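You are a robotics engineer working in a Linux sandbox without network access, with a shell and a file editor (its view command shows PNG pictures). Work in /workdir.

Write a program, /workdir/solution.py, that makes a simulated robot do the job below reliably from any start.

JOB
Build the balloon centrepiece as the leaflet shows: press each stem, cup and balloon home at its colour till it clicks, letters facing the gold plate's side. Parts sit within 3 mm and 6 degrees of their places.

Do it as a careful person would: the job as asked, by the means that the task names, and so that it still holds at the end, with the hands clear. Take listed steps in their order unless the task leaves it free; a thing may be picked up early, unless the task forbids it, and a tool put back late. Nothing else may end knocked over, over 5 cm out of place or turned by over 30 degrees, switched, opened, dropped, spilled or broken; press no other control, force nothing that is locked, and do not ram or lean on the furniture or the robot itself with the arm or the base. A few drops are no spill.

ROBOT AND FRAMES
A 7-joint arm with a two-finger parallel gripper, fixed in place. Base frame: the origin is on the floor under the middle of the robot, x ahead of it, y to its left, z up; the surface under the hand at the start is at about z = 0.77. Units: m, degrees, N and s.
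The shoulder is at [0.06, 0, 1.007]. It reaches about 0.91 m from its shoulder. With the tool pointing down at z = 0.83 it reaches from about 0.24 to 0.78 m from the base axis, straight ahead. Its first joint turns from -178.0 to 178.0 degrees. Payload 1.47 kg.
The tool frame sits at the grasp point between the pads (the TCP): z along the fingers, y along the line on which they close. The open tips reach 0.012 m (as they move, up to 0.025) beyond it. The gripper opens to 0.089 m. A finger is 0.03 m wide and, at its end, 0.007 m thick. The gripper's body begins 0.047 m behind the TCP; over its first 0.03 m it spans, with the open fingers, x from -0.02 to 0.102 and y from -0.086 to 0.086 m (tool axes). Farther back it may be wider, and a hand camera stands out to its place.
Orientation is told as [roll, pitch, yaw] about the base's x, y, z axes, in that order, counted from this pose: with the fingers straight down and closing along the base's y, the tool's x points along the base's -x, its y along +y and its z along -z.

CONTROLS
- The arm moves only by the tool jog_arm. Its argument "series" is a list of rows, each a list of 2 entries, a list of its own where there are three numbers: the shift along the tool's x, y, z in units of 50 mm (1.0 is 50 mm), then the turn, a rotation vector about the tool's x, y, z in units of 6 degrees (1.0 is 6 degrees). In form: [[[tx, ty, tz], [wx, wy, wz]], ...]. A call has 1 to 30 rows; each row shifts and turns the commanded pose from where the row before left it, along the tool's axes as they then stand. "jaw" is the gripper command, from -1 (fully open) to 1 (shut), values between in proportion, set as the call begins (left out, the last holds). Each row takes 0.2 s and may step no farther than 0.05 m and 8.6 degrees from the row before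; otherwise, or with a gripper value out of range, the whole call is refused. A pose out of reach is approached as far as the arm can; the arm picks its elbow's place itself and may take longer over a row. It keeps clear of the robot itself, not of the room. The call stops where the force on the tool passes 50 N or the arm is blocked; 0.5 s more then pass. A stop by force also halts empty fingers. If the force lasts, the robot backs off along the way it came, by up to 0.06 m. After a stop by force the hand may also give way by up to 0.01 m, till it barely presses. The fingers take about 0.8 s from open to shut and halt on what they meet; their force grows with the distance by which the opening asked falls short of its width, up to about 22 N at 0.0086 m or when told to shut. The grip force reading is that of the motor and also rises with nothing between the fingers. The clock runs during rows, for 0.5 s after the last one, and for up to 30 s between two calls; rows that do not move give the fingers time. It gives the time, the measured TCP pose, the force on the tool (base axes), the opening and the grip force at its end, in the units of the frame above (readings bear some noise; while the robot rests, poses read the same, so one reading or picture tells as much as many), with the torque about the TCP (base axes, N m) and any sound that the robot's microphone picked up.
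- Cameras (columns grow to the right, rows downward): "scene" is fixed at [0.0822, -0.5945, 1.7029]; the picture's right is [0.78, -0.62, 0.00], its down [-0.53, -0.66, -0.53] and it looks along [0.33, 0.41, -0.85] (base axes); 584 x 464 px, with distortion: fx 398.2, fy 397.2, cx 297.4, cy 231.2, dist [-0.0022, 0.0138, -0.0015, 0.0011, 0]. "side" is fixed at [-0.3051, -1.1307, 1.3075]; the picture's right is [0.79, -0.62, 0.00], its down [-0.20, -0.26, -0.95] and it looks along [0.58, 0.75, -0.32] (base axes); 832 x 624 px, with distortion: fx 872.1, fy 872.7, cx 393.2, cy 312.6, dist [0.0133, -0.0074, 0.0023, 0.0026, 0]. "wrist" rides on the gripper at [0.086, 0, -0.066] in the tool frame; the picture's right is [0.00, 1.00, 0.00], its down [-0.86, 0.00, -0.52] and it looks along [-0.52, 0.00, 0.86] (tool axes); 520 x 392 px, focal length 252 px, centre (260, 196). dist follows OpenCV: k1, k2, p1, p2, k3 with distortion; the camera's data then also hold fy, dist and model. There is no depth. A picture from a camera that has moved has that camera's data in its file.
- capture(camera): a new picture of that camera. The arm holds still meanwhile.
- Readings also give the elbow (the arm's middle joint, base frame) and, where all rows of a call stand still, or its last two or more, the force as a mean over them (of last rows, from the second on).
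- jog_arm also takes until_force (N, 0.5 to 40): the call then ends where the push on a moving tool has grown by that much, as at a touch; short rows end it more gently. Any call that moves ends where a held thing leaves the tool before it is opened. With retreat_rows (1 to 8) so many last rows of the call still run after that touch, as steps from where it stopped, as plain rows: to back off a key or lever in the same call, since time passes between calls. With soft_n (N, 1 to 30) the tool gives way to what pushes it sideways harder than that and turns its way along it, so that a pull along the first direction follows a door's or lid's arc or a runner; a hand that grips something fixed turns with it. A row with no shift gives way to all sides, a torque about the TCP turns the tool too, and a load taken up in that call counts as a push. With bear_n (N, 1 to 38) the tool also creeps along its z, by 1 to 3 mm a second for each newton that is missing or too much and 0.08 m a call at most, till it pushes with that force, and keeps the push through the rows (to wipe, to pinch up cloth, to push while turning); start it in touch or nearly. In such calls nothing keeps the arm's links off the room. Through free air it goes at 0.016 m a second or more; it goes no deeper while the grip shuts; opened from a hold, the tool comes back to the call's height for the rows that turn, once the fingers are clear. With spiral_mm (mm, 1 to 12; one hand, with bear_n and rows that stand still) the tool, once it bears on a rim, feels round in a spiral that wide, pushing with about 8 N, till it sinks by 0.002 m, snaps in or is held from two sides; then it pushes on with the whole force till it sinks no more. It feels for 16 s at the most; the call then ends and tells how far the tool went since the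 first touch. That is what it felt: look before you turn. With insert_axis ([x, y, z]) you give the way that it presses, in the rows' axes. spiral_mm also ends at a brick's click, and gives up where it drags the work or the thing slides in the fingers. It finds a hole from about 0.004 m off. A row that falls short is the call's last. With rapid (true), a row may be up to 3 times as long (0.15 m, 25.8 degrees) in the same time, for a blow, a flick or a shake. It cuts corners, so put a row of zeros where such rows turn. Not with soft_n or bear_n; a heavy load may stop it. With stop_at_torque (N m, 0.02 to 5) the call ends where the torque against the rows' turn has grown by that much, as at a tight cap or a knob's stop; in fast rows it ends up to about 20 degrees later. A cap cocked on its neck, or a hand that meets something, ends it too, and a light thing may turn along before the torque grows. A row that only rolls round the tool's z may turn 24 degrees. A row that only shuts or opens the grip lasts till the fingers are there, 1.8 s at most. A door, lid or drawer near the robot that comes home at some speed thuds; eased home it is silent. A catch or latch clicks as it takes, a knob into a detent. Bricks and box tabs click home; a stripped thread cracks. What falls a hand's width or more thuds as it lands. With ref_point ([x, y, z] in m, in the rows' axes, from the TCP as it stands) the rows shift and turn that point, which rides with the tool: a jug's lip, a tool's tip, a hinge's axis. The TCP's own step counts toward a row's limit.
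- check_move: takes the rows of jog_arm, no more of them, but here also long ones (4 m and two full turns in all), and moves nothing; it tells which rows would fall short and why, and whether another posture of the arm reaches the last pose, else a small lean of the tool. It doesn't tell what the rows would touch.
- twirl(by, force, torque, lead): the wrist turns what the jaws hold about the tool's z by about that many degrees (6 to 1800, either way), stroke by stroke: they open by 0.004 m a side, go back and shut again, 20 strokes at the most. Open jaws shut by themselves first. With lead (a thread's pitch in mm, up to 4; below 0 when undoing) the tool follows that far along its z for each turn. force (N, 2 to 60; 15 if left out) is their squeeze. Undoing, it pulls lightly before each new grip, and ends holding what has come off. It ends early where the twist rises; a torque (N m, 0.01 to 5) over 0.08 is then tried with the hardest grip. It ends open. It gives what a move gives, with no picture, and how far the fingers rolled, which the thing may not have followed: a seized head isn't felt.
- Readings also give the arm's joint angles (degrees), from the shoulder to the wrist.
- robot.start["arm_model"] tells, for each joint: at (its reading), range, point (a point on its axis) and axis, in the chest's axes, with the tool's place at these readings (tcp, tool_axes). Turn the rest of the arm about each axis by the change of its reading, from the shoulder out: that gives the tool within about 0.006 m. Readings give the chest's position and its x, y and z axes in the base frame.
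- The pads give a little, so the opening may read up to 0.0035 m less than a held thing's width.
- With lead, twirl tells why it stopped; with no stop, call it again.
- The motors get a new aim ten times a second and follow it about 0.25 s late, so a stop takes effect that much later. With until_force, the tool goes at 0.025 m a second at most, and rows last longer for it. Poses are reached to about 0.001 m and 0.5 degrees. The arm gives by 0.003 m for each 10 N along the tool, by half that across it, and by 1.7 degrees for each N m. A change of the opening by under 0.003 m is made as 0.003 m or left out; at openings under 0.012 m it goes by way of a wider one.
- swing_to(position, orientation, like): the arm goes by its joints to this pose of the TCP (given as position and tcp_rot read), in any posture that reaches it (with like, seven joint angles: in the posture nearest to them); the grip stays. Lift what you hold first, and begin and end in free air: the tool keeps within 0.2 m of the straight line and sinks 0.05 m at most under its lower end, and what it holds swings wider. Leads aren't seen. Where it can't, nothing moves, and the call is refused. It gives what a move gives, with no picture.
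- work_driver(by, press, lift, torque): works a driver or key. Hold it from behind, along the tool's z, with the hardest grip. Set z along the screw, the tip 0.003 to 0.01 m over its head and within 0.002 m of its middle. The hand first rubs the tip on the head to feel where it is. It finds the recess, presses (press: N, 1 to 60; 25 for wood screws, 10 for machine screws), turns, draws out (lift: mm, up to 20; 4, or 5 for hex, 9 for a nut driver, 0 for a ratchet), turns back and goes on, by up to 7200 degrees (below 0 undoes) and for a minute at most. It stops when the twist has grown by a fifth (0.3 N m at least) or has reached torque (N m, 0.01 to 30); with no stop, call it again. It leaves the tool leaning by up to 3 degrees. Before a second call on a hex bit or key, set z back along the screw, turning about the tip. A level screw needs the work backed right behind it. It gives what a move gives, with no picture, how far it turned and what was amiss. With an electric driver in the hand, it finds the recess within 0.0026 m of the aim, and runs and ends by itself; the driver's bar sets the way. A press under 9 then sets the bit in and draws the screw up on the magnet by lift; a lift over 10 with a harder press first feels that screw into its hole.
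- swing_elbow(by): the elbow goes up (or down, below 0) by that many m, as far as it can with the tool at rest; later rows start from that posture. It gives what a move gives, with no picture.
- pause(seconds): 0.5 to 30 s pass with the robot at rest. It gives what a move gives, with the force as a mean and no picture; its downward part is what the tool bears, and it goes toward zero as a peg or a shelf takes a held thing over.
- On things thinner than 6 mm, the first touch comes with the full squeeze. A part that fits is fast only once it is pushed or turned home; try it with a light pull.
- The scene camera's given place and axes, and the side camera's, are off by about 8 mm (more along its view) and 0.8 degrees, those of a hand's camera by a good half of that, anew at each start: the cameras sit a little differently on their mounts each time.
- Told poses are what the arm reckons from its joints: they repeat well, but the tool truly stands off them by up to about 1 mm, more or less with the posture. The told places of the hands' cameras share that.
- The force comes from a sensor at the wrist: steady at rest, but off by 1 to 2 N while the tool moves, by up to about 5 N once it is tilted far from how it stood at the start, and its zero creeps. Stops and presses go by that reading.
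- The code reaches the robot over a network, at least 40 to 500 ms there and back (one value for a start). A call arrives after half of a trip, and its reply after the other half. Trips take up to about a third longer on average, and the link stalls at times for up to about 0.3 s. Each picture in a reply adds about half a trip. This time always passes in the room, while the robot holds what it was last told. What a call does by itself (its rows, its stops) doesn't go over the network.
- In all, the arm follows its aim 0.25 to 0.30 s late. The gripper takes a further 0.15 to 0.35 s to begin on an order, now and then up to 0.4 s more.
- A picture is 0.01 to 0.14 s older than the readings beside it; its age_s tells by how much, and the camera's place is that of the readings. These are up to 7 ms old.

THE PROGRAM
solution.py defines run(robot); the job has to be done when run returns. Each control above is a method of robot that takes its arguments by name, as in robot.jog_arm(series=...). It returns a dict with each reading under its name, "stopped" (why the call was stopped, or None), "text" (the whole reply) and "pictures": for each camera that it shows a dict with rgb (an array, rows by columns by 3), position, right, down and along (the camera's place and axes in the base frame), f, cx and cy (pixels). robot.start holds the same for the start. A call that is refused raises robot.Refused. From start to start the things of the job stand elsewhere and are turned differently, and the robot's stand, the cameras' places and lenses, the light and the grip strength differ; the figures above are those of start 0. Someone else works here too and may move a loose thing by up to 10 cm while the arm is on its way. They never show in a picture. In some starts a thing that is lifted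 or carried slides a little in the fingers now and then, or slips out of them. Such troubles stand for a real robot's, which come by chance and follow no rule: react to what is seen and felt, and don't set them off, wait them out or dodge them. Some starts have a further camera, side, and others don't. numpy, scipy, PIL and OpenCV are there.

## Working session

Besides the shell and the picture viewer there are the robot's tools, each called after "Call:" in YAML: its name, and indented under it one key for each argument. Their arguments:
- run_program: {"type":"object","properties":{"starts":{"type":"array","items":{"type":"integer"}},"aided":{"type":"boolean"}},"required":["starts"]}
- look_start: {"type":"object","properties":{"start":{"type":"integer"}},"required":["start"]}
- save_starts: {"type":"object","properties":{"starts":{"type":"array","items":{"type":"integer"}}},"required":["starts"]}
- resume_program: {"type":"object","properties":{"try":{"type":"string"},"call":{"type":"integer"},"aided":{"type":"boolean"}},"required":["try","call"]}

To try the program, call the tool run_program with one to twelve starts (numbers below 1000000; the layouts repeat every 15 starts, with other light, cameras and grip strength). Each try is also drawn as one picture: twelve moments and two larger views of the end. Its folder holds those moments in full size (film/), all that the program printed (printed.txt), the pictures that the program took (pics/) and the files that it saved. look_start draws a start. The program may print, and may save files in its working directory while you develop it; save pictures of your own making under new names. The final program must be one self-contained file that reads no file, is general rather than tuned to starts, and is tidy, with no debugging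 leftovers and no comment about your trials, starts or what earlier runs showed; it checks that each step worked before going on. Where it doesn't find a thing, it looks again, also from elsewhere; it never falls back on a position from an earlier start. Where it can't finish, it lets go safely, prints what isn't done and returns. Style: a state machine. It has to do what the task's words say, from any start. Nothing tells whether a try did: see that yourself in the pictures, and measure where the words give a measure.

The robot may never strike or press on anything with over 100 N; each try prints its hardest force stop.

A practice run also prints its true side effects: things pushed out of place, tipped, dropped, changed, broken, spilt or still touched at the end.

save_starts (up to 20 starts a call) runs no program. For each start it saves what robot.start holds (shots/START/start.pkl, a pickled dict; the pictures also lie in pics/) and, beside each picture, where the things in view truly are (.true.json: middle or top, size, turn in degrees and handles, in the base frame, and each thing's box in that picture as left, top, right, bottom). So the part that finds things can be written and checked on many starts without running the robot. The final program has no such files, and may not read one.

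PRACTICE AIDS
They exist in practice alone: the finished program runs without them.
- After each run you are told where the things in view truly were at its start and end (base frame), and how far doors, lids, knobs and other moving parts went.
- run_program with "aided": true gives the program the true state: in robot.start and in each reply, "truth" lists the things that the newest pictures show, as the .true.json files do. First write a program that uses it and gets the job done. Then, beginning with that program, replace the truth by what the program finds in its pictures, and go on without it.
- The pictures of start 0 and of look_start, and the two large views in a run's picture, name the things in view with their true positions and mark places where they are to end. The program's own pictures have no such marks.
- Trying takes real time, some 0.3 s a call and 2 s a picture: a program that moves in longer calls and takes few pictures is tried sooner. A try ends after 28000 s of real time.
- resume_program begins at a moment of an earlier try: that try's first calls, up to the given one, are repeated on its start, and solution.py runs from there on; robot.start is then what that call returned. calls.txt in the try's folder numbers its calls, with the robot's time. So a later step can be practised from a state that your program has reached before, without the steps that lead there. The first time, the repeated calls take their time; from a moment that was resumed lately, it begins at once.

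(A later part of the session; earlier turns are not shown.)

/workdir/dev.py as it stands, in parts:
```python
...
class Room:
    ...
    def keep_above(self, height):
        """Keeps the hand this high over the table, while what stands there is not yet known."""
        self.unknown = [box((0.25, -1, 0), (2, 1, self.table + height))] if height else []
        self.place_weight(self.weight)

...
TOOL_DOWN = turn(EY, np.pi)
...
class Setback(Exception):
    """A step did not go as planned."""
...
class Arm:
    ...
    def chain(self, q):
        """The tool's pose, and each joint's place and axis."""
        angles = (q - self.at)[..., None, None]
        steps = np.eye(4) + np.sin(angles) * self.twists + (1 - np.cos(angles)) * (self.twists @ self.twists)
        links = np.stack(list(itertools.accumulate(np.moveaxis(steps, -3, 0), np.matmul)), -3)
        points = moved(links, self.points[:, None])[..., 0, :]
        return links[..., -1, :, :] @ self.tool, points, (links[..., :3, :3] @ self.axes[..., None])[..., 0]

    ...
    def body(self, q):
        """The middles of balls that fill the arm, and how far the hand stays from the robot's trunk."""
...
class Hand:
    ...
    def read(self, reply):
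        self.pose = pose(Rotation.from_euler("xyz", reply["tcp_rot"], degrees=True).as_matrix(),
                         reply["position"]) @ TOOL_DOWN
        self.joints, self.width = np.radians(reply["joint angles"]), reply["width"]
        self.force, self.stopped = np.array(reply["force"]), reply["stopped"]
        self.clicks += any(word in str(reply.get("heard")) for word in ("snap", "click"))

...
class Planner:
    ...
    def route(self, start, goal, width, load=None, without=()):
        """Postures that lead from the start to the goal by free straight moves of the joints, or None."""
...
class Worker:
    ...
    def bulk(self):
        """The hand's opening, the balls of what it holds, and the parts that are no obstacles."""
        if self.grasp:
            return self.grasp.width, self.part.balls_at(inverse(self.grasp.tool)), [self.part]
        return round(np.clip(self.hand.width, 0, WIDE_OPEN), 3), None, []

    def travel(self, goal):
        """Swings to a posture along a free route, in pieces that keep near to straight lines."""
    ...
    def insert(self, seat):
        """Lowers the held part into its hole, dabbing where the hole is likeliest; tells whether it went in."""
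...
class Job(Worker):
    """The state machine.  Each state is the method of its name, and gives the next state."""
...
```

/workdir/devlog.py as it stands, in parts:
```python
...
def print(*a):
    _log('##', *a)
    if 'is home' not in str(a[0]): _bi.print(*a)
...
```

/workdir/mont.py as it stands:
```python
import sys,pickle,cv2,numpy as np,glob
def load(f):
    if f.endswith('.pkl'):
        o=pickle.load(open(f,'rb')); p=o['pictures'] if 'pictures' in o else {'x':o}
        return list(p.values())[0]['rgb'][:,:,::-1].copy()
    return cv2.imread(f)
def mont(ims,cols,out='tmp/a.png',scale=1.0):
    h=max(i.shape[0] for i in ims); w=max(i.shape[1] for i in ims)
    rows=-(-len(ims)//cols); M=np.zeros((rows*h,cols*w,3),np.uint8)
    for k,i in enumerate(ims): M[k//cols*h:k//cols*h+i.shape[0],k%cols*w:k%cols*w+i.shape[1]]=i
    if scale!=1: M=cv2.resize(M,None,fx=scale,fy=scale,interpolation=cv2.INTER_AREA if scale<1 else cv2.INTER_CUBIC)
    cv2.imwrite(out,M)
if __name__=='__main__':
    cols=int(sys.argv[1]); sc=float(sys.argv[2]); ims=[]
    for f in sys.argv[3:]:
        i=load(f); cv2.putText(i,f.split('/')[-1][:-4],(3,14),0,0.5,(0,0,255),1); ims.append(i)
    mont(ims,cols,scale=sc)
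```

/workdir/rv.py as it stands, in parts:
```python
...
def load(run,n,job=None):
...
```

```bash
cd /workdir; grep -n -A45 "^FIND teal cup" runs/018_start3/log.txt | head -60 | cut -c1-150;  grep -n -A25 "^FIND orange stem" runs/018_start5/log.txt | head -30 | cut -c1-150; sed -n 18,36p runs/018_start5/log.txt | cut -c1-130
```

```text
316:FIND teal cup t680 cpu46
317-   jaws 88.9 -> 88.7 F[ 0.8 -0.2  0.4]
318-   v055 c315
319-   v056 c318
320-   v057 c320
321-   v058 c322
322-  found teal cup 0.62 [373.3  99.8 805.7] err[ 0.2 -0.1 -0.3] tilt 0.2/0
323-   v059 c324
324-   v060 c327
325-   v061 c329
326-   v062 c331
327-  found teal cup 0.57 [372.9  99.6 805.7] err[-0.  -0.3 -0.3] tilt 0.2/0
328-   v063 c333
329-   v064 c335
330-   v065 c338
331-   v066 c340
332-   v067 c343
333-   v068 c346
334-   v069 c348
335-   v070 c351
336-  found purple cup 0.72 [360.5 336.9 813.7] err[-0.4 -0.  -0.3] tilt 0.3/0
337-  found blue cup 0.68 [376.6 300.6 813.7] err[ 0.6  0.6 -0.3] tilt 0.0/0
338-   v071 c354
339-   v072 c357
340-   v073 c359
341-   v074 c362
342-   v075 c364
343-   v076 c367
344-   v077 c370
345-   v078 c374
346-   v079 c376
347-   v080 c382
348-   v081 c385
349-   v082 c387
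350-   v083 c391
351-   v084 c394
352-   v085 c396
353-   v086 c398
354-   v087 c400
355-   v088 c404
356-   v089 c407
357-   v090 c410
358-   v091 c413
359-   v092 c416
360-   v093 c418
361-   v094 c421
--
382:FIND teal cup t909 cpu56
383-   v111 c464
384-   v112 c467
385-   v113 c469
386-   v114 c471
387-  found teal cup 0.61 [373.1  99.7 805.7] err[ 0.1 -0.2 -0.3] tilt 0.4/0
388-   v115 c473
389-   v116 c476
390-   v117 c478
391-   v118 c480
392-  found teal cup 0.61 [373.   99.8 805.7] err[-0.  -0.1 -0.3] tilt 0.2/0
393-   v119 c482
394-   v120 c484
62:FIND orange stem t150 cpu30
63-   v026 c74
64-   v027 c77
65-   v028 c79
66-   v029 c81
67-  found orange stem 0.61 [618.9 360.2 830.6] err[ 0.9  0.2 -0.4] tilt 0.1/0
68-   v030 c83
69-   v031 c86
70-   v032 c89
71-   v033 c91
72-  recheck blue cup False 0.55 err[-0.1  0.9 -0.3] tilt 0.2/0
73-  found orange stem 0.60 [619.3 360.  831.8] err[1.3 0.  0.8] tilt 0.2/0
74-   v034 c94
75-   v035 c96
76-   v036 c98
77-   v037 c100
78-   v038 c102
79-   v039 c105
80-   v040 c108
81-   v041 c110
82-  recheck pink balloon False 0.58 err[-0.9  0.5  2.1] tilt 90.2/90
83-   v042 c112
84-   v043 c115
85-   v044 c117
86-   v045 c119
87-  recheck blue cup False 0.57 err[-0.1  0.9 -0.3] tilt 0.2/0
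--
138:FIND orange stem t421 cpu41
139-   v086 c231
140-   v087 c233
   v016 c47
   v017 c49
  weight True share 0.72 at [655.1  89.9 804.5] yaw -85.5 ([0.656, 0.09, 0.787], -86.0)
  found pink stem 0.71 [552.6 453.7 784.4] err[ 0.6  1.7 -0.6] tilt 94.8/94
  found orange stem 0.58 [618.2 357.7 827.2] err[ 0.2 -2.3 -3.8] tilt 0.1/0
  found teal stem 0.63 [574.8 512.7 859.5] err[ 0.8 -1.3  6.5] tilt 179.4/0
  found purple stem 0.68 [596.4 435.1 819.2] err[  0.4  -1.9 -11.8] tilt 0.5/0
  found blue stem 0.69 [557.  402.8 784.6] err[ 1.  -0.2 -0.4] tilt 95.4/94
  found pink cup 0.72 [520.9 373.7 813.4] err[ 0.8 -0.4 -0.6] tilt 0.3/0
  found orange cup 0.68 [486.6 488.6 814. ] err[-0.4 -0.5  0. ] tilt 0.5/0
  found teal cup 0.68 [526.6 282.8 783.7] err[-1.  -1.2  1.3] tilt 82.1/81
  found purple cup 0.67 [497.3 450.5 814.9] err[-0.7 -0.6  0.9] tilt 0.2/0
  found blue cup 0.63 [508.8 412.1 814.5] err[-0.2  0.   0.5] tilt 0.2/0
  found pink balloon 0.78 [ 728.1 -304.6  790. ] err[-0.9  0.5  2.1] tilt 90.2/90
  found orange balloon 0.60 [ 473.6 -364.2  790.5] err[-0.5 -0.8  0.1] tilt 92.8/93
  found teal balloon 0.69 [ 591.  -364.8  790.1] err[-0.8 -1.  -0.1] tilt 98.7/98
  found purple balloon 0.69 [ 518.4 -168.   808. ] err[-0.8  0.5  0.9] tilt 80.1/81
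  found blue balloon 0.59 [ 556.6 -240.3  843.2] err[-0.4 -0.2 -0.8] tilt 0.2/0
  mount [-0.8  0.2  5.  -0.1  0.4  0. ] table 0.7692 bounds [ 360.   942.5 -377.5  647.1] 6
```

```bash
cd /workdir; grep -H "swing off" runs/018_start*/log.txt | sed 's/runs.018_start//; s/.log.txt: *swing off//' | tr -s ' ' | awk '!s[$1 $2 $3 $4]++' | cut -c1-170; grep -c REFUSED runs/018_start*/log.txt | tr '\n' ' '; grep -c "^   v[0-9]" runs/018_start*/log.txt | cut -d: -f2 | tr '\n' ' '; grep -H REFUSED runs/018_start*/log.txt | sed 's/runs.018_start//; s/.log.txt: *swing REFUSED//' | tr -s ' ' | awk '{k=$0; sub(/.*\] \[/,"",k); if(!s[$1 k]++) print}' | head -50 | cut -c1-130
```

```text
0 3 [ -0.7 -8.8 6.3 122.6 -0.9 51.2 69.2] [ 3.5 -0.1 -3.6 0.2 -0.4 -0.3 0. ] [ 0.1 -2. 0.5]
10 4 [-34.4 -4.9 -4.6 144.1 39.2 -8.4 34.9] [-6.2 -0. 6.5 -0.4 1.5 0.7 -1.2] [1. 1.7 0.6]
10 34 [ -57.3 18.5 -0.3 112.9 15.7 52.5 -103.3] [ 1.6 -3.2 -0.5 0.1 2. -3.1 -2.5] [ 19.4 -10.4 33. ]
11 3 [ -2.1 -5.5 -2.6 137.7 -3.5 32.9 8.6] [ 6.3 -0.2 -6. 0.1 -1.2 0.2 1.1] [-0.8 1.8 0.2]
13 4 [-24.7 8.4 -6.3 112.1 21.3 51.1 -60.5] [ 0.8 -0.2 -0.4 0.6 0. -0.6 0.2] [ 0.3 3. -1.1]
13 2 [ -25.8 13.3 -8.8 117.7 -38.2 35. -101.7] [ 0.8 0.1 -0.7 -0.2 0.6 -0.2 -0.6] [1.7 1.2 0.1]
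13 6 [ 6.6 -2.7 -0.2 142.6 -1.3 -5.3 -36.1] [ 3.9 -0. -4.9 -0.3 -2. 0.3 1.8] [ 1. -6.5 0.8]
13 304 [ 8. 33.4 0. 129.7 5.9 -72.9 -151.6] [-121. -117.1 96.6 2. -2.5 6. 81.8] [-0.2 0.2 -0.7]
13 235 [-36.6 28.4 11.9 131.4 -31.7 -66.8 14.7] [-50.1 37.7 67.2 6.7 20.1 19.1 -64.4] [-0.2 0.2 0.2]
13 233 [-36.9 28.4 12.1 131.4 -31.8 -66.7 14.6] [-49.8 37.4 67. 6.7 20.5 18.9 -64.4] [-0.2 -0.4 -0.1]
13 234 [-36.6 28.3 11.9 131.4 -31.7 -66.7 14.7] [-50. 37.8 67.3 6.6 20.3 18.8 -64.4] [ 0.1 -0.5 0.4]
13 232 [-36.6 28.3 11.8 131.4 -31.7 -66.8 14.7] [-50. 37. 66.8 6.6 19.5 19.1 -63.3] [-0.2 -0.9 -0.3]
13 234 [-36.8 28.3 12. 131.4 -31.8 -66.7 14.6] [-50.1 37.6 67.4 6.7 20.6 19.3 -64.3] [-0.1 -0.3 0.8]
13 234 [-36.7 28.4 12. 131.4 -31.8 -66.8 14.7] [-50. 37.5 67.1 6.7 20.4 19. -64.3] [-0.2 -0.1 0.1]
13 235 [-36.7 28.4 12. 131.4 -31.8 -66.8 14.7] [-50.2 37.7 67.2 6.7 20.2 19.4 -64.3] [-0.3 0. 0.4]
3 1 [ 40.4 13.3 0.5 107.6 -0.1 59. -50. ] [-0.9 0.1 0.9 -0.1 -0.4 0.2 0.3] [ 1.1 -1.8 -0.1]
5 2 [ 13.6 36.2 -2.2 66.1 -3.4 66.1 -76.7] [-0.1 0.1 0.2 -0.5 -0.2 0.4 0. ] [ 0.3 -0.4 2. ]
6 1 [ -0.7 11.7 -7. 112.7 -4.1 41.3 17. ] [ 0.1 -0.1 -0.2 0.3 -0.3 -0.3 0.1] [-0.7 -2.2 0.3]
6 1 [-19.7 40.2 -3.4 75.4 2.6 64.6 -91.9] [-0.3 0.1 0.3 -0.1 -0.6 0.1 0.4] [-0.8 -1.8 -0.3]
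6 94 [-23.2 25.2 -1.6 139.6 -35.5 -67.9 9.6] [ 36.3 8.4 -40.6 -2.9 1.2 -10.3 18.5] [ 0.4 -0.6 0. ]
6 3 [-11.2 -1. 0.4 145.5 -15.6 -5. 86.2] [-7. -0.3 6.7 -0. 0.7 -0. -0.5] [-0.8 -3.2 1.7]
6 3 [ 11.7 17.5 0.9 97.3 -16.2 66.6 100.6] [ 0. 0.1 -0.3 -0.4 0.2 0.3 -0.1] [ 0.3 -1.4 1.6]
7 2 [ 14.8 3.5 0.3 103.7 -0.6 57.8 -90.6] [ 5.4 0.2 -5.3 -0.1 0.4 0. -0.2] [-0.1 2.2 -0.5]
7 2 [ -6.3 16.6 -4.4 98. 1.1 65.5 -93.2] [ 0.2 -0.1 -0. 0. 0.2 0. 0.1] [-0. 2.3 0.6]
7 68 [ 32.8 32.6 -0.8 140. 56.5 -75.2 -5.6] [-24.1 3.2 24.8 -1.8 -3.9 -10.2 -9. ] [-0.2 -0.5 -0.1]
7 2 [ 14.9 1.1 8.6 115.9 -76.8 80. 45.9] [-7.5 -0.1 7.6 0.3 -0.1 -0. 0.1] [-0.8 -0.3 -1.8]
9 2 [ 19.4 1.5 -1.6 107.1 -5.2 42.3 16.3] [ 5.5 0.2 -5.4 -0.2 0.3 0.4 -0. ] [-0.9 1.6 -1. ]
9 4 [ 14.9 20.9 -1. 99.8 -0.1 59.1 107.3] [ 1.8 -0.1 -1.7 0.3 0.7 -0.4 -0.3] [-0.7 1.9 -0.2]
9 2 [-23.4 4.4 1.7 131.5 29.1 -7. 90.6] [-1.6 0. 1.4 0.2 -0.7 -0.4 0.7] [-0.9 -2. -0.1]
runs/018_start0/log.txt:3 runs/018_start10/log.txt:4 runs/018_start11/log.txt:5 runs/018_start12/log.txt:3 runs/018_start13/log.txt:8 runs/018_start2/log.txt:0 runs/018_start3/log.txt:10 runs/018_start5/log.txt:1 runs/018_start6/log.txt:2 runs/018_start7/log.txt:4 runs/018_start8/log.txt:5 runs/018_start9/log.txt:3 105 96 119 77 139 86 284 371 79 91 152 106 0 [-26.4 -10.1 36.9 147.5 -11.8 2.6 116. ] [-53.3 16.1 -4.6 141.8 -71. -62.1 23.1]
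0 [ -72.3 -4.6 -3.8 147.7 -101.2 -60.3 0. ] [-43.4 -16.5 -1.2 141.8 -44.7 -8. 78.4]
10 [-37.1 -1.3 -13.7 125.5 -42.8 15.2 70.2] [ -51.2 -17.6 -5.9 153.2 -110.9 -55.3 87.7]
10 [-37.1 -1.3 -13.7 125.5 -42.8 15.2 70.2] [-48.8 -9.5 -5.2 139.5 -76.6 -20.4 78.7]
10 [ 23.7 -15.8 8.6 145.8 116.9 -52.2 -18.2] [ 7.3 -21.4 3.9 147.7 101.8 -12.4 56.5]
10 [ 7.4 -21.3 3.7 147.2 103.9 -12.4 54.4] [ -9.6 -27. -0.2 149.6 86.6 27.3 131.2]
11 [ -8.5 -5.8 5.8 140.4 -135.2 3.1 34.4] [ -35.4 -9. 15. 127.3 -161.6 -50.4 100.8]
11 [ -8.5 -5.8 5.8 140.4 -135.2 3.1 34.4] [ -23.1 -7.4 11.6 133.7 -149.1 -23.8 68.4]
11 [ -71.4 10.4 -10.2 144. -106.2 -57.8 13.1] [-29.1 10.1 -4.4 125.3 -70.9 13.2 -21. ]
11 [ 17.7 -24.4 2.1 145. 127.9 -37.5 -6.7] [ -4.3 -24.6 6.1 142.3 70.4 -1. 79.3]
12 [ -49.7 14.2 -9. 145.9 -107.5 -56.9 15.2] [-21.2 2.8 -4.1 124.6 -59.4 15.8 14.9]
12 [ -0.7 7.2 1.9 127. 49.1 -5. 16.7] [ 50.3 -0.5 4.2 137.4 83.7 -64.2 -28.9]
13 [ 10.2 9.2 9.5 134.7 8.2 22.9 -106.2] [ 5.5 1.4 5.1 143.4 21.6 -17.7 -44.9]
13 [ -4.4 -11.9 3.2 146.3 -52.6 4.8 -90.9] [ -14.4 21.3 -10.7 146.5 -68.1 -48.8 -120.6]
13 [ -10.8 6.9 3.4 112.7 -146. -31.6 51.5] [ 5.2 13.4 1.7 108.5 -99.3 6.9 -41.5]
13 [ 0.3 -14.6 4.7 144.1 12.7 11.6 -18.1] [ 24.4 25.1 4.6 155. 52.5 -61.5 -91.4]
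13 [ 0.3 -14.6 4.7 144.1 12.7 11.6 -18.1] [ 11.9 5.2 5.1 149.5 33.1 -24.8 -55.1]
13 [ -6.8 8.7 -6.6 134.7 24.6 4.7 58.8] [ 7.6 5.4 -11.6 138.1 31.1 -19.1 -1.3]
13 [ 2.5 1.1 4.3 139.4 -3.1 8.9 2.9] [ 6.6 -6.4 -0.6 146. -0.4 -19.9 -74.2]
3 [ -41.4 -10.8 -11.5 143.3 -115.2 -58.3 6.8] [-28.7 -8.4 -0.3 133.3 -65.8 6. 22.5]
3 [-35.1 -18.7 -6. 161.8 -98.6 -52.2 -3.8] [ -7.9 -18. 2.7 151.2 -64.5 1.4 -26.4]
3 [ -9.4 -24.2 -4.2 157.5 -5.3 38.4 61.9] [-15.1 15.3 -36.6 153.8 -61.3 -59.9 18.8]
3 [-14.5 6.3 7.3 144.3 97.1 -48.3 -85.3] [-47.9 -15.8 -4.3 147.6 38.6 25.1 -72.8]
3 [ -50.7 -5.8 -6. 145.6 -125.4 -64.9 -13.9] [ -65.1 -45.2 15.7 141.9 -119.8 -70. 53.8]
3 [ -2.7 -7.4 -10.5 134.2 159.9 -31.3 -49.2] [-24.3 -3.9 -5. 134.8 116. 16.6 28.4]
3 [ -2.7 -7.4 -10.5 134.2 159.9 -31.3 -49.2] [-13.9 -5.7 -7.4 134.6 138. -7.2 -10.4]
5 [-22.2 -2.9 8.7 121.1 32.3 22.9 40.8] [ 41.2 36.9 7.3 96.4 86.3 -61. 79.5]
6 [-23. -3.2 9.4 148.1 -24.5 -16.1 65. ] [ -3.6 5.5 0.3 137.4 7.2 27.8 153.9]
6 [-23. -3.2 9.4 148.1 -24.5 -16.1 65. ] [ -8.7 1.2 0.3 142.8 -8. 6. 108.7]
7 [ 9.2 -14.3 -4.1 153.9 46.9 19.3 109.8] [ 26. 11. 7.7 149.4 99.4 -40.3 123. ]
7 [ 8.3 -19.8 -10.7 138.9 1. 20.9 -26.1] [-26.4 26.1 -1.2 145. -20.9 -61.7 3.9]
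7 [ 43.4 24.3 4.2 105.7 -7.1 51.9 -119.7] [ 29.2 -2.4 2.4 154.7 32.8 -26.6 -45.7]
8 [-47.1 55.2 8.6 77.2 -12.4 -2.1 -26.5] [-42.7 49. -1.7 94.8 -82.2 -40.6 45.9]
8 [ -0.6 -19.1 -1.8 110.1 -0.6 89.5 117.5] [-24. -69.7 10. 156.5 17.9 70.5 158.7]
9 [-50.5 13. 0.1 123.7 17.9 28.3 147. ] [-14.2 1.5 2.1 134.1 32.9 -18.7 71.9]
9 [ 1.1 -11.4 0.1 148.9 19.9 -19.8 45.9] [ 14.1 8.1 0.8 146.5 36. -69. -14.7]
```

```bash
cd /workdir; sed -n 380,412p runs/018_start10/calls.txt | cut -c1-330; echo; sed -n 708,716p runs/018_start13/calls.txt | cut -c1-330
```

```text
380 761.9 s jog_arm
381 767.7 s jog_arm
382 770.1 s jog_arm
383 773.1 s jog_arm
384 774.9 s swing_to
385 775.0 s capture
386 776.9 s jog_arm
387 778.0 s swing_to
388 778.1 s capture
389 779.8 s jog_arm
390 781.7 s swing_to
391 783.6 s swing_to
392 783.7 s capture
393 785.9 s swing_to
394 788.5 s swing_to
395 788.6 s capture
396 790.6 s swing_to
397 792.4 s swing_to
398 792.5 s capture
399 794.1 s swing_to
400 794.2 s capture
401 798.2 s jog_arm
402 799.7 s swing_to
403 800.8 s swing_to
404 800.9 s capture
405 802.5 s jog_arm
406 804.6 s swing_to
407 806.2 s swing_to
408 806.3 s capture
409 809.2 s swing_to
410 809.3 s capture
411 812.5 s swing_to
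412 812.6 s capture

708 1310.8 s swing_to
709 1310.9 s capture
710 1313.0 s swing_to
711 1315.0 s swing_to
712 1317.4 s swing_to
713 1319.5 s swing_to
714 1320.5 s swing_to
715 1320.6 s capture
716 1321.8 s swing_to
```

```bash
cd /workdir; cat > tmp/t41.py <<'EOF'
import sys,re; sys.path.insert(0,'/workdir')
from rv import *
np.set_printoptions(precision=2,suppress=True,linewidth=200)
j,v=load('018_start13',136); arm=j.arm
print(np.degrees(arm.low),np.degrees(arm.high))
def d(q):
    T,P_,A=arm.chain(np.radians(q)); return f"tcp{T[:3,3]} z{T[:3,2]} wrist{P_[5]} elbow{P_[3]} self {arm.body(np.radians(q)[None])[1][0]:.2f}"
for q,e in (([8,33.4,0,129.7,5.9,-72.9,-151.6],[-121,-117.1,96.6,2,-2.5,6,81.8]),([-36.6,28.4,11.9,131.4,-31.7,-66.8,14.7],[-50.1,37.7,67.2,6.7,20.1,19.1,-64.4]),([-23.2,25.2,-1.6,139.6,-35.5,-67.9,9.6],[36.3,8.4,-40.6,-2.9,1.2,-10.3,18.5]),([32.8,32.6,-0.8,140,56.5,-75.2,-5.6],[-24.1,3.2,24.8,-1.8,-3.9,-10.2,-9.])):
    print(d(np.array(q))); print('   ',np.add(q,e),d(np.add(q,e)))
print('refused')
seen=set()
for f in sorted(glob.glob('runs/018_*/log.txt')):
    for l in open(f):
        if 'REFUSED' in l:
            a,b=[np.array(x.split(),float) for x in re.findall(r'\[(.*?)\]',l)]
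            if tuple(np.round(b,-1)) in seen: continue
            seen.add(tuple(np.round(b,-1)))
            Q=np.radians(np.linspace(a,b,21)); T,P_,A=arm.chain(Q); pl=T[:,:3,3]
            print(f"dq{np.abs(b-a).max():4.0f} j6 {a[5]:4.0f}>{b[5]:4.0f} j4 {b[3]:4.0f} tcpz {pl[0,2]:.2f} {pl[:,2].min():.2f} {pl[-1,2]:.2f} dist {norm(pl[-1]-pl[0]):.2f} dev {norm(pl-np.linspace(pl[0],pl[-1],21),axis=1).max():.2f} wristz {P_[0,5,2]:.2f} {P_[:,5,2].min():.2f} {P_[-1,5,2]:.2f} toolz {T[0,2,2]:.2f} {T[-1,2,2]:.2f} self {arm.body(Q)[1].min():.2f}")
print('pictures with j6<-40')
for f in sorted(glob.glob('runs/018_*/v*.pkl')):
    q=np.degrees(pickle.load(open(f,'rb'))['joints'])
    if q[5]<-58 and tuple(np.round(q,-1)) not in seen: seen.add(tuple(np.round(q,-1))); T,P_,A=arm.chain(np.radians(q)); print(f[9:],np.round(q),f"{T[2,3]:.2f} {P_[5,2]:.2f} {T[2,2]:.2f}")
EOF
python3 tmp/t41.py
```

```text
[-175. -116. -175.   -3. -175.  -95. -175.] [175. 118. 175. 166. 175. 178. 175.]
tcp[0.68 0.06 0.99] z[ 1.    0.04 -0.  ] wrist[0.44 0.05 0.92] elbow[0.26 0.03 1.22] self 0.21
    [-113.   -83.7   96.6  131.7    3.4  -66.9  -69.8] tcp[0.68 0.06 0.99] z[ 1.    0.04 -0.  ] wrist[ 0.44 -0.02  0.98] elbow[0.22 0.25 1.03] self 0.21
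tcp[ 0.65 -0.14  1.01] z[ 1.    0.06 -0.04] wrist[ 0.4  -0.16  0.95] elbow[ 0.21 -0.1   1.24] self 0.20
    [-86.7  66.1  79.1 138.1 -11.6 -47.7 -49.7] tcp[ 0.65 -0.14  1.01] z[ 1.    0.06 -0.04] wrist[ 0.4  -0.09  0.98] elbow[ 0.13 -0.27  1.12] self 0.20
tcp[ 0.62 -0.09  0.97] z[ 0.97  0.14 -0.17] wrist[ 0.37 -0.14  0.94] elbow[ 0.22 -0.07  1.25] self 0.18
    [ 13.1  33.6 -42.2 136.7 -34.3 -78.2  28.1] tcp[ 0.62 -0.09  0.97] z[ 0.98  0.14 -0.17] wrist[ 0.37 -0.16  0.95] elbow[0.26 0.01 1.23] self 0.17
tcp[0.57 0.06 0.93] z[ 0.91 -0.39 -0.18] wrist[0.33 0.17 0.9 ] elbow[0.23 0.11 1.23] self 0.16
    [  8.7  35.8  24.  138.2  52.6 -85.4 -14.6] tcp[0.57 0.06 0.93] z[ 0.9  -0.39 -0.18] wrist[0.34 0.18 0.9 ] elbow[0.26 0.05 1.22] self 0.16
refused
dq  93 j6    3> -62 j4  142 tcpz 0.95 0.95 0.97 dist 0.34 dev 0.08 wristz 1.09 0.99 0.99 toolz -0.78 -0.34 self 0.16
dq  78 j6  -60>  -8 j4  142 tcpz 1.00 1.00 1.10 dist 0.18 dev 0.04 wristz 1.08 1.08 1.17 toolz -0.49 -0.49 self 0.13
dq  70 j6   15> -55 j4  153 tcpz 1.03 1.00 1.00 dist 0.38 dev 0.08 wristz 1.17 1.11 1.11 toolz -0.70 -0.59 self 0.10
dq  36 j6   15> -20 j4  140 tcpz 1.03 1.03 1.04 dist 0.15 dev 0.02 wristz 1.17 1.14 1.14 toolz -0.70 -0.54 self 0.17
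dq  75 j6  -52> -12 j4  148 tcpz 1.01 1.00 1.01 dist 0.09 dev 0.01 wristz 1.14 1.14 1.16 toolz -0.64 -0.61 self 0.13
dq  77 j6  -12>  27 j4  150 tcpz 1.01 1.01 1.03 dist 0.03 dev 0.01 wristz 1.16 1.16 1.17 toolz -0.61 -0.50 self 0.12
dq  66 j6    3> -50 j4  127 tcpz 0.91 0.91 0.96 dist 0.16 dev 0.02 wristz 1.12 1.12 1.21 toolz -0.67 -0.96 self 0.16
dq  34 j6    3> -24 j4  134 tcpz 0.91 0.91 0.93 dist 0.06 dev 0.01 wristz 1.12 1.12 1.16 toolz -0.67 -0.83 self 0.16
dq  71 j6  -58>  13 j4  125 tcpz 0.91 0.89 0.92 dist 0.23 dev 0.05 wristz 1.01 1.01 1.10 toolz -0.61 -0.74 self 0.14
dq  86 j6  -38>  -1 j4  142 tcpz 1.00 1.00 1.12 dist 0.18 dev 0.03 wristz 1.19 1.19 1.20 toolz -0.72 -0.46 self 0.13
dq  73 j6  -57>  16 j4  125 tcpz 0.88 0.87 1.00 dist 0.27 dev 0.06 wristz 0.98 0.98 1.15 toolz -0.63 -0.69 self 0.13
dq  59 j6   -5> -64 j4  137 tcpz 0.99 0.99 1.09 dist 0.31 dev 0.05 wristz 1.11 1.10 1.10 toolz -0.65 -0.25 self 0.17
dq  61 j6   23> -18 j4  143 tcpz 0.83 0.83 0.97 dist 0.20 dev 0.02 wristz 1.06 1.06 1.06 toolz -0.97 -0.62 self 0.18
dq  54 j6    5> -49 j4  146 tcpz 0.97 0.85 0.85 dist 0.13 dev 0.02 wristz 1.12 0.94 0.94 toolz -0.73 -0.63 self 0.13
dq  93 j6  -32>   7 j4  108 tcpz 0.97 0.97 1.02 dist 0.18 dev 0.03 wristz 1.19 1.16 1.16 toolz -0.80 -0.51 self 0.22
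dq  73 j6   12> -62 j4  155 tcpz 1.00 0.85 0.85 dist 0.16 dev 0.05 wristz 1.15 0.91 0.91 toolz -0.78 -0.50 self 0.08
dq  37 j6   12> -25 j4  150 tcpz 1.00 0.90 0.90 dist 0.10 dev 0.02 wristz 1.15 1.02 1.02 toolz -0.78 -0.67 self 0.14
dq  60 j6    5> -19 j4  138 tcpz 0.89 0.89 0.98 dist 0.10 dev 0.01 wristz 1.06 1.06 1.06 toolz -0.84 -0.59 self 0.19
dq  77 j6    9> -20 j4  146 tcpz 0.91 0.91 1.04 dist 0.13 dev 0.01 wristz 1.08 1.08 1.09 toolz -0.86 -0.50 self 0.18
dq  64 j6  -58>   6 j4  133 tcpz 1.02 1.02 1.04 dist 0.22 dev 0.04 wristz 1.13 1.13 1.17 toolz -0.59 -0.60 self 0.13
dq  54 j6  -52>   1 j4  151 tcpz 0.99 0.97 0.97 dist 0.12 dev 0.02 wristz 1.07 1.07 1.12 toolz -0.53 -0.69 self 0.06
dq  98 j6   38> -60 j4  154 tcpz 0.88 0.88 0.91 dist 0.13 dev 0.08 wristz 1.12 0.97 0.97 toolz -0.99 -0.50 self 0.11
dq  73 j6  -48>  25 j4  148 tcpz 0.92 0.92 0.94 dist 0.07 dev 0.06 wristz 1.03 1.03 1.13 toolz -0.63 -0.85 self 0.15
dq  68 j6  -65> -70 j4  142 tcpz 0.97 0.97 1.11 dist 0.15 dev 0.02 wristz 1.09 1.09 1.28 toolz -0.65 -0.66 self 0.10
dq  78 j6  -31>  17 j4  135 tcpz 0.91 0.91 0.97 dist 0.18 dev 0.03 wristz 1.16 1.14 1.14 toolz -0.91 -0.53 self 0.15
dq  39 j6  -31>  -7 j4  135 tcpz 0.91 0.91 0.94 dist 0.12 dev 0.01 wristz 1.16 1.15 1.15 toolz -0.91 -0.70 self 0.15
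dq  84 j6   23> -61 j4   96 tcpz 1.07 0.99 0.99 dist 0.38 dev 0.12 wristz 1.21 1.03 1.03 toolz -0.73 -0.36 self 0.25
dq  89 j6  -16>  28 j4  137 tcpz 0.96 0.84 0.84 dist 0.15 dev 0.03 wristz 1.07 1.07 1.07 toolz -0.64 -0.98 self 0.15
dq  44 j6  -16>   6 j4  143 tcpz 0.96 0.89 0.89 dist 0.07 dev 0.01 wristz 1.07 1.07 1.07 toolz -0.64 -0.87 self 0.15
dq  60 j6   19> -40 j4  149 tcpz 0.89 0.84 0.84 dist 0.09 dev 0.05 wristz 1.09 0.99 0.99 toolz -0.86 -0.77 self 0.11
dq  83 j6   21> -62 j4  145 tcpz 1.06 0.91 0.91 dist 0.22 dev 0.05 wristz 1.20 0.92 0.92 toolz -0.77 -0.34 self 0.16
dq  78 j6   52> -27 j4  155 tcpz 0.84 0.84 0.94 dist 0.26 dev 0.07 wristz 1.09 1.03 1.03 toolz -1.00 -0.62 self 0.12
dq  72 j6   -2> -41 j4   95 tcpz 0.86 0.83 0.83 dist 0.24 dev 0.05 wristz 0.96 0.93 0.93 toolz -0.64 -0.57 self 0.30
dq  51 j6   90>  70 j4  156 tcpz 1.12 1.05 1.05 dist 0.14 dev 0.03 wristz 1.37 1.25 1.25 toolz -1.00 -0.91 self 0.05
dq  75 j6   28> -19 j4  134 tcpz 0.87 0.87 1.05 dist 0.34 dev 0.04 wristz 1.08 1.08 1.11 toolz -0.95 -0.49 self 0.20
dq  61 j6  -20> -69 j4  146 tcpz 1.05 1.05 1.09 dist 0.04 dev 0.02 wristz 1.10 1.01 1.01 toolz -0.48 -0.00 self 0.15
pictures with j6<-40
start0/v023.pkl [ -84.   18.   -9.  113. -121.  -61.   -3.] 0.96 1.11 -0.69
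start0/v049.pkl [ 42.  30.   7. 123. 113. -75. -49.] 0.92 0.97 -0.46
start0/v057.pkl [ 52.  46.  10.  98.  99. -65. -77.] 0.86 0.95 -0.54
start0/v060.pkl [-52.  35.  -4. 141. -61. -70.   5.] 0.87 0.88 -0.34
start0/v091.pkl [ 33.  13.   4. 147.  79. -72.  -5.] 1.00 0.99 -0.25
start0/v100.pkl [ -79.   32.   -8.  144. -111.  -65.    0.] 0.83 0.89 -0.50
start10/v024.pkl [ 62.  32.   9. 118. 103. -66. -67.] 0.89 0.97 -0.53
start10/v042.pkl [ 70.  38.   7. 126. 128. -78. -23.] 0.86 0.90 -0.42
start10/v069.pkl [ -65.   29.   -7.  137. -128.  -75.   29.] 0.89 0.93 -0.44
start10/v086.pkl [ 28.  20.  13. 142. 125. -58. -20.] 0.84 0.97 -0.70
start10/v094.pkl [ -60.    5.   -7.  133. -119.  -77.  -29.] 1.02 1.09 -0.49
start10/v095.pkl [ -54.  -16.    3.  133. -124.  -58.   43.] 1.06 1.21 -0.67
start10/v096.pkl [ -64.  -15.   -1.  149. -104.  -60.   74.] 1.04 1.12 -0.49
start11/v025.pkl [ 33.  29.   8. 122. 109. -72. -55.] 0.92 0.98 -0.47
start11/v033.pkl [ 38.  25.  12. 154.  93. -62. -32.] 0.84 0.91 -0.54
start11/v037.pkl [ -66.   33.   -7.  136. -127.  -73.   26.] 0.86 0.91 -0.44
start11/v045.pkl [ 42.  20.   6. 147. 114. -66. -43.] 0.89 0.95 -0.50
start11/v061.pkl [ -78.   26.  -14.  142. -114.  -62.   12.] 0.84 0.93 -0.62
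start11/v093.pkl [ 53.  29.  10. 141. 121. -72. -30.] 0.87 0.92 -0.47
start11/v114.pkl [ 37.  38.  14. 130. 122. -73. -10.] 0.83 0.89 -0.51
start12/v032.pkl [ 81.  28.  12. 140. 114. -69. -42.] 0.86 0.93 -0.52
start12/v035.pkl [-41.  30.  -8. 134. -98. -65.  17.] 0.86 0.92 -0.50
start12/v062.pkl [ -55.   23.  -13.  142. -111.  -60.    7.] 0.85 0.95 -0.63
start12/v068.pkl [ 49.  14.   5. 145.  73. -69.  -6.] 0.99 0.99 -0.25
start12/v069.pkl [ 50.   9.   6. 110. 128. -70. -49.] 1.04 1.19 -0.68
start12/v075.pkl [ 47.   0.  21. 139. 120. -77.  30.] 1.02 1.09 -0.49
start12/v076.pkl [ 58.   4.   3. 126. 120. -76. -38.] 1.05 1.14 -0.53
start13/v041.pkl [ 44.  45.   9. 109. 110. -77. -41.] 0.86 0.90 -0.44
start13/v078.pkl [ 40.  39.   9. 115. 110. -76. -47.] 0.88 0.93 -0.45
start13/v083.pkl [-34.  31.  -9. 149. -77. -64.   0.] 0.83 0.89 -0.51
start13/v106.pkl [-113.  -84.   97.  132.    3.  -67.  -70.] 0.99 0.98 -0.00
start13/v109.pkl [-36.  44.  12. 131. -32. -67.  15.] 0.87 0.85 -0.24
start2/v025.pkl [ -8.  40.  -1. 129.   6. -59.  -0.] 0.87 0.88 -0.34
start2/v030.pkl [ 44.  41.   8. 117. 110. -75. -40.] 0.86 0.90 -0.45
start2/v052.pkl [ 31.  31.   9. 128. 105. -69. -48.] 0.88 0.94 -0.49
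start2/v084.pkl [ 34.   9.   6. 147.  76. -67.  23.] 1.00 1.01 -0.28
start2/v085.pkl [ 29.  15.   7. 108. 110. -62. -53.] 1.05 1.15 -0.53
start3/v025.pkl [ 27.  23.   8. 131. 108. -68. -57.] 0.92 0.99 -0.50
start3/v031.pkl [ -46.   30.  -15.  135. -124.  -67.   12.] 0.84 0.93 -0.61
start3/v039.pkl [ -42.   23.  -14.  157. -114.  -60.   -2.] 0.84 0.92 -0.57
start3/v045.pkl [ 75.  12.   9. 153. 117. -63. -55.] 0.89 0.97 -0.57
start3/v054.pkl [-16.  26. -34. 153. -54. -68.  14.] 0.87 0.93 -0.50
start3/v061.pkl [ 69.  38.   7. 125. 127. -79. -24.] 0.87 0.90 -0.42
start3/v062.pkl [ 40.  10.   8. 124. 147. -59. -68.] 0.91 1.11 -0.88
start3/v063.pkl [  53.   17.   13.   81.  134.  -68. -102.] 1.11 1.30 -0.73
start3/v064.pkl [  54.  -13.   -2.  113.  141.  -64. -118.] 1.12 1.32 -0.77
start3/v069.pkl [ 77.  39.  10. 115. 107. -73. -53.] 0.87 0.93 -0.49
start3/v085.pkl [ 82.  30.  10. 133. 112. -70. -46.] 0.87 0.93 -0.50
start3/v089.pkl [ 82.  43.  12.  95. 100. -60. -93.] 0.88 0.99 -0.59
start3/v096.pkl [-18.  31.  23.  80. 162. -64.   8.] 0.94 1.20 -0.99
start3/v101.pkl [ 46.  46.  11.  94.  98. -63. -84.] 0.87 0.97 -0.55
start3/v109.pkl [ 74.  11.  10. 153. 117. -63. -55.] 0.89 0.98 -0.58
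start3/v113.pkl [ 69.  36.   6. 125. 128. -80. -25.] 0.88 0.92 -0.42
start3/v114.pkl [ 44.   5.   3. 125. 148. -59. -71.] 0.93 1.13 -0.89
start3/v204.pkl [-49.  21.  -2. 151. -58. -72.  23.] 0.94 0.93 -0.25
start3/v207.pkl [ -51.   -6.   -6.  146. -125.  -65.  -14.] 0.97 1.09 -0.65
start3/v208.pkl [ -76.  -82.   38.  138. -117.  -72.  124.] 1.07 1.28 -0.67
start3/v219.pkl [ -4.  22.  32. 144. 117. -63. -15.] 0.85 0.97 -0.70
start3/v232.pkl [ 28.   4.   6. 146.  81. -69. -14.] 1.04 1.03 -0.24
start3/v234.pkl [ 37. -18.  -4. 128. 128. -58. -72.] 1.09 1.26 -0.68
start3/v235.pkl [ 28. -10.   2. 132. 144. -60.   5.] 0.99 1.19 -0.86
start3/v236.pkl [  53.  -21.   -2.  136.  126.  -61. -112.] 1.07 1.23 -0.68
start5/v023.pkl [  40.   42.  -18.   75. -134.  -60.    4.] 0.90 1.11 -0.87
start5/v031.pkl [ 54.  37.   1. 132.  49. -60.  16.] 0.86 0.89 -0.39
start5/v043.pkl [ 64.  36.   4. 130.  60. -59.  15.] 0.86 0.90 -0.43
start5/v056.pkl [ 47.  40.   7. 117. 112. -76. -40.] 0.87 0.91 -0.44
start5/v060.pkl [ 66.  46.  11.  99. 102. -72. -66.] 0.87 0.94 -0.50
start5/v071.pkl [  7.  42.  -1. 130.   6. -63.   3.] 0.86 0.86 -0.33
start5/v161.pkl [ 53.  24.   9. 138.  99. -59. -62.] 0.87 0.95 -0.58
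start5/v201.pkl [  6.  26.   6. 119. 100. -59. -78.] 0.93 1.02 -0.54
start5/v206.pkl [ 41.  42.   7.  96.  83. -61.  85.] 0.95 0.99 -0.35
start5/v209.pkl [-11.  24.   2. 150.  63. -59.  32.] 0.87 0.92 -0.49
start6/v034.pkl [ 63.  37.   9. 109. 103. -68. -69.] 0.90 0.97 -0.51
start6/v043.pkl [ 13.  34. -42. 137. -34. -78.  28.] 0.97 0.95 -0.17
start6/v049.pkl [ 38.  35.   8. 126. 108. -71. -44.] 0.87 0.92 -0.47
start7/v025.pkl [ 36.  19.   8. 100. 120. -78. -72.] 1.06 1.17 -0.57
start7/v027.pkl [ 38.  15.   6. 149.  78. -58.  19.] 0.91 0.97 -0.48
start7/v028.pkl [ 40.  43.   7.  97. 110. -78. -58.] 0.92 0.97 -0.44
start7/v048.pkl [-25.  35.  -1. 142. -19. -67.   2.] 0.87 0.88 -0.34
start7/v061.pkl [  9.  36.  24. 138.  53. -85. -15.] 0.93 0.90 -0.18
start7/v089.pkl [ -37.    1.  -10.  137. -106.  -64.  -22.] 1.02 1.10 -0.49
start8/v142.pkl [ -47.   53.  -12.   79. -100.  -65.   91.] 0.87 0.97 -0.54
start9/v022.pkl [ 54.  33.   1. 136.  50. -60.  14.] 0.88 0.90 -0.39
start9/v034.pkl [ 55.  17.   8. 142. 104. -59. -66.] 0.89 0.98 -0.59
start9/v061.pkl [ 36.  23.   6. 142. 110. -66. -46.] 0.89 0.95 -0.50
start9/v067.pkl [ 55.  41.   7. 117. 118. -78. -33.] 0.86 0.90 -0.43
start9/v077.pkl [ 21.  15.   4. 143.  45. -60.  -1.] 0.99 0.99 -0.25
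start9/v084.pkl [ 14.  16.  -0. 146.  33. -75.  -9.] 1.05 0.97 0.00
start9/v085.pkl [-15.   6.  -4. 148. -37. -59.  14.] 1.05 1.02 -0.17
start9/v098.pkl [ 55.  41.   8. 117. 117. -78. -33.] 0.86 0.90 -0.43
```

```bash
cd /workdir; grep -n "v017\|v018" runs/018_start13/log.txt; cat > tmp/exp5.py <<'EOF'


import pickle
def run(robot):
    np.set_printoptions(precision=0, suppress=True, linewidth=200)
    o=pickle.load(open('/workdir/runs/018_start13/v018.pkl','rb'))
    st=pickle.load(open('/workdir/shots/13/start.pkl','rb'))
    class R: pass
    r=R(); r.start={**robot.start,'arm_model':robot.start.get('arm_model',st['arm_model']),'chest axes':st['chest axes'],'chest position':st['chest position']}
    j=Job(r); j.hand.robot=robot
    j.room.__dict__.update(o['room']); j.room.keep_above(0)
    for p,(T,C,m) in zip(j.parts,o['parts']): p.pose,p.covariance,p.mounted=T,C,m
    def sw(q,tag):
        q=np.radians(q); T=j.arm.chain(q)[0]; a=np.degrees(j.hand.joints)
        path=j.planner.route(j.hand.joints,q,*j.bulk())
        if path is None or len(path)>2: print(tag,'not direct'); return
        angles=Rotation.from_matrix((T@TOOL_DOWN)[:3,:3]).as_euler('xyz',degrees=True)
        try:
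            t0=j.t if hasattr(j,'t') else 0
            rep=robot.swing_to(position=T[:3,3].tolist(),orientation=angles.tolist(),like=np.degrees(q).tolist()); j.hand.read(rep); j.hand.aim=j.hand.pose; j.t=rep['time_s']
            print(tag,np.degrees(q),'diff',np.degrees(j.hand.joints-q),f'{j.t-t0:.1f}s', rep['text'][:150] if np.abs(j.hand.joints-q).max()>.2 else '')
        except robot.Refused as e: print(tag,a,np.degrees(q),'REFUSED',e)
    def go(q):
        q=np.radians(q)
        try: j.travel(q)
        except Setback as e: print('setback',e)
        print('at',np.degrees(j.hand.joints-q))
    go([2.5,-8,4.3,139.4,-3.1,8.9,2.9]); sw([6.6,-15,-0.6,146,-0.4,-19.9,-74.2],'a')
    go([-8.5,-18,5.8,140.4,-135.2,3.1,34.4]); sw([-23.1,-19.4,11.6,133.7,-149.1,-23.8,68.4],'b')
    a=np.array([-10,10,0,131,-10,-20,10.]); b=np.array([-36.6,28.4,11.9,131.4,-31.7,-66.8,14.7])
    go(a)
    for s in (.25,.5,.75,.9,1): sw(a+s*(b-a),f'c{s}')
    go(a); sw(a+.5*(b-a),'d'); sw(b,'d')
EOF
cat dev.py tmp/exp5.py > solution.py
```

```text
19:   v017 c50
41:   v018 c53
```

Call:
resume_program:
  try: "018_start13"
  call: 4

```text
start 13: the program ran to its end; ended at 31 s after 15 calls; force stops 0; side effects: none; picture: runs/019_start13/film.png
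truly, at the start (base frame, m): balloon weight middle [0.688, -0.016, 0.787], turned -87.0 degrees; pink balloon stem middle [0.563, 0.342, 0.785], turned -65.0 degrees; orange balloon stem middle [0.632, 0.23, 0.831], turned -82.0 degrees; teal balloon stem middle [0.611, 0.388, 0.853], turned -82.0 degrees; purple balloon stem middle [0.621, 0.309, 0.831], turned -82.0 degrees; blue balloon stem middle [0.568, 0.209, 0.785], turned -60.0 degrees; pink balloon cup middle [0.538, 0.257, 0.796], turned -82.0 degrees; orange balloon cup middle [0.522, 0.376, 0.796], turned -82.0 degrees; teal balloon cup middle [0.524, 0.182, 0.784], turned -104.0 degrees; purple balloon cup middle [0.527, 0.337, 0.796], turned -82.0 degrees; blue balloon cup middle [0.532, 0.297, 0.796], turned -82.0 degrees; pink foil balloon middle [0.68, -0.292, 0.832], turned -86.0 degrees; orange foil balloon middle [0.507, -0.404, 0.832], turned -86.0 degrees; teal foil balloon middle [0.687, -0.391, 0.832], turned -86.0 degrees; purple foil balloon middle [0.538, -0.172, 0.788], turned -97.0 degrees; blue foil balloon middle [0.594, -0.348, 0.832], turned -86.0 degrees
truly, at the end (base frame, m): balloon weight middle [0.688, -0.016, 0.787], turned -87.0 degrees; pink balloon stem middle [0.563, 0.342, 0.785], turned -65.0 degrees; orange balloon stem middle [0.632, 0.23, 0.831], turned -82.0 degrees; teal balloon stem middle [0.611, 0.388, 0.853], turned -82.0 degrees; purple balloon stem middle [0.621, 0.309, 0.831], turned -82.0 degrees; blue balloon stem middle [0.568, 0.209, 0.785], turned -60.0 degrees; pink balloon cup middle [0.538, 0.257, 0.796], turned -82.0 degrees; orange balloon cup middle [0.522, 0.376, 0.796], turned -82.0 degrees; teal balloon cup middle [0.524, 0.182, 0.784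], turned -104.0 degrees; purple balloon cup middle [0.527, 0.337, 0.796], turned -82.0 degrees; blue balloon cup middle [0.532, 0.297, 0.796], turned -82.0 degrees; pink foil balloon middle [0.68, -0.292, 0.832], turned -86.0 degrees; orange foil balloon middle [0.507, -0.404, 0.832], turned -86.0 degrees; teal foil balloon middle [0.687, -0.391, 0.832], turned -86.0 degrees; purple foil balloon middle [0.538, -0.172, 0.788], turned -97.0 degrees; blue foil balloon middle [0.594, -0.348, 0.832], turned -86.0 degrees
at [ 0.  0. -0. -0. -0.  0.  0.]
a [  7. -15.  -1. 146.  -0. -20. -74.] diff [ 0. -0.  0. -0.  1.  0. -1.] 11.4s 
at [ 2.  0. -2.  0.  2.  0. -2.]
b [ -23.  -19.   12.  134. -149.  -24.   68.] diff [-3. -1.  2.  1.  3. -0. -3.] 5.9s 
at [ 2.  0. -3. -0. -1. -0.  1.]
c0.25 [-17.  15.   3. 131. -15. -32.  11.] diff [-0.  0.  0. -0.  0.  0. -0.] 5.4s 
c0.5 [-23.  19.   6. 131. -21. -43.  12.] diff [ 2. -0. -2. -0. -1.  0.  1.] 1.0s 
c0.75 [-30.  24.   9. 131. -26. -55.  14.] diff [ 1.  0. -1.  0.  0. -0.  1.] 1.2s 
c0.9 [-34.  27.  11. 131. -30. -62.  14.] diff [ 1.  0. -1. -0.  0. -0. -0.] 1.0s 
c1 [-37.  28.  12. 131. -32. -67.  15.] diff [ 2. -0. -2.  0.  0. -0.  1.] 0.9s 
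at [ 0.  0. -1. -0. -1.  0.  1.]
d [-23.  19.   6. 131. -21. -43.  12.] diff [ 1. -0. -1.  0.  0.  0.  0.] 3.1s 
d [-37.  28.  12. 131. -32. -67.  15.] diff [ 1.  0. -0.  0.  1. -0. -0.] 1.3s
```

```bash
cd /workdir; python3 - <<'EOF'
import re
s=open('tmp/exp5.py').read()
i=s.index("    go([2.5")
s=s[:i]+'''    o2=pickle.load(open('/workdir/runs/018_start13/v136.pkl','rb')); o3=pickle.load(open('/workdir/runs/018_start13/v137.pkl','rb'))
    def swing(target,q):
        a=np.degrees(j.hand.joints); angles=Rotation.from_matrix((target@TOOL_DOWN)[:3,:3]).as_euler('xyz',degrees=True)
        try: rep=robot.swing_to(position=target[:3,3].tolist(),orientation=angles.tolist(),like=np.degrees(q).tolist())
        except robot.Refused as e: print('  REF',a,np.degrees(q),e); return False
        j.hand.read(rep); j.hand.aim=j.hand.pose; print('  ok',np.degrees(q),np.degrees(j.hand.joints-q), rep['text'][:200] if np.abs(j.hand.joints-q).max()>.2 else '')
        if np.abs(j.hand.joints-q).max()>.3: raise Setback('off')
        return True
    j.hand.swing=swing
    go([2.5,1.1,4.3,139.4,-3.1,8.9,2.9]); go([6.6,-6.4,-0.6,146,-0.4,-19.9,-74.2])
    go([-6.8,8.7,-6.6,134.7,24.6,4.7,58.8]); go([7.6,5.4,-11.6,138.1,31.1,-19.1,-1.3])
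    go(np.degrees(o2['joints'])); go(np.degrees(o3['joints']))
'''
open('tmp/exp5.py','w').write(s)
EOF
cat dev.py tmp/exp5.py > solution.py
```

```text
(no output)
```

Call:
resume_program:
  try: "018_start13"
  call: 4

```text
start 13: the program ran to its end; ended at 26 s after 9 calls; force stops 0; side effects: none; picture: runs/020_start13/film.png
truly, at the start (base frame, m): balloon weight middle [0.688, -0.016, 0.787], turned -87.0 degrees; pink balloon stem middle [0.563, 0.342, 0.785], turned -65.0 degrees; orange balloon stem middle [0.632, 0.23, 0.831], turned -82.0 degrees; teal balloon stem middle [0.611, 0.388, 0.853], turned -82.0 degrees; purple balloon stem middle [0.621, 0.309, 0.831], turned -82.0 degrees; blue balloon stem middle [0.568, 0.209, 0.785], turned -60.0 degrees; pink balloon cup middle [0.538, 0.257, 0.796], turned -82.0 degrees; orange balloon cup middle [0.522, 0.376, 0.796], turned -82.0 degrees; teal balloon cup middle [0.524, 0.182, 0.784], turned -104.0 degrees; purple balloon cup middle [0.527, 0.337, 0.796], turned -82.0 degrees; blue balloon cup middle [0.532, 0.297, 0.796], turned -82.0 degrees; pink foil balloon middle [0.68, -0.292, 0.832], turned -86.0 degrees; orange foil balloon middle [0.507, -0.404, 0.832], turned -86.0 degrees; teal foil balloon middle [0.687, -0.391, 0.832], turned -86.0 degrees; purple foil balloon middle [0.538, -0.172, 0.788], turned -97.0 degrees; blue foil balloon middle [0.594, -0.348, 0.832], turned -86.0 degrees
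truly, at the end (base frame, m): balloon weight middle [0.688, -0.016, 0.787], turned -87.0 degrees; pink balloon stem middle [0.563, 0.342, 0.785], turned -65.0 degrees; orange balloon stem middle [0.632, 0.23, 0.831], turned -82.0 degrees; teal balloon stem middle [0.611, 0.388, 0.853], turned -82.0 degrees; purple balloon stem middle [0.621, 0.309, 0.831], turned -82.0 degrees; blue balloon stem middle [0.568, 0.209, 0.785], turned -60.0 degrees; pink balloon cup middle [0.538, 0.257, 0.796], turned -82.0 degrees; orange balloon cup middle [0.522, 0.376, 0.796], turned -82.0 degrees; teal balloon cup middle [0.524, 0.182, 0.784], turned -104.0 degrees; purple balloon cup middle [0.527, 0.337, 0.796], turned -82.0 degrees; blue balloon cup middle [0.532, 0.297, 0.796], turned -82.0 degrees; pink foil balloon middle [0.68, -0.292, 0.832], turned -86.0 degrees; orange foil balloon middle [0.507, -0.404, 0.832], turned -86.0 degrees; teal foil balloon middle [0.687, -0.391, 0.832], turned -86.0 degrees; purple foil balloon middle [0.538, -0.172, 0.788], turned -97.0 degrees; blue foil balloon middle [0.594, -0.348, 0.832], turned -86.0 degrees
  ok [  2.   1.   4. 139.  -3.   9.   3.] [ 6.  0. -6.  0.  0. -0. -0.] 
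at [ 6.  0. -6.  0.  0. -0. -0.]
  ok [  7.  -6.  -1. 146.  -0. -20. -74.] [-3.  0.  3.  0. -0. -0.  0.] 
at [-3.  0.  3.  0. -0. -0.  0.]
  ok [ -2.   1.  -2. 140.  12.  -8.  -7.] [ 8.  0. -6. -1. 11. -0. -9.] 
  ok [ -7.   9.  -7. 135.  25.   5.  59.] [ 1.  0. -1.  0. -0.  0.  0.] 
at [ 1.  0. -1.  0. -0.  0.  0.]
  ok [  8.   5. -12. 138.  31. -19.  -1.] [ 8.  0. -8.  0. -2.  1.  2.] 
at [ 8.  0. -8.  0. -2.  1.  2.]
  ok [-10.  18.  -9. 112.  42.  21. -23.] [ 0. -0. -0.  0.  0. -0.  0.] 
  ok [-35.  30.   2.  85.  54.  61. -48.] [ 0. -0. -0.  0. -0. -0.  0.] 
at [ 0. -0. -0.  0. -0. -0.  0.]
  ok [  9.  14. -16. 129.  42. -15. -28.] [-1.  0.  1. -0.  2.  0. -2.] 
  ok [-37.  44.  12. 131. -32. -67.  15.] [ 0.  0. -0. -0.  0. -0. -0.] 
at [ 0.  0. -0. -0.  0. -0. -0.]
```

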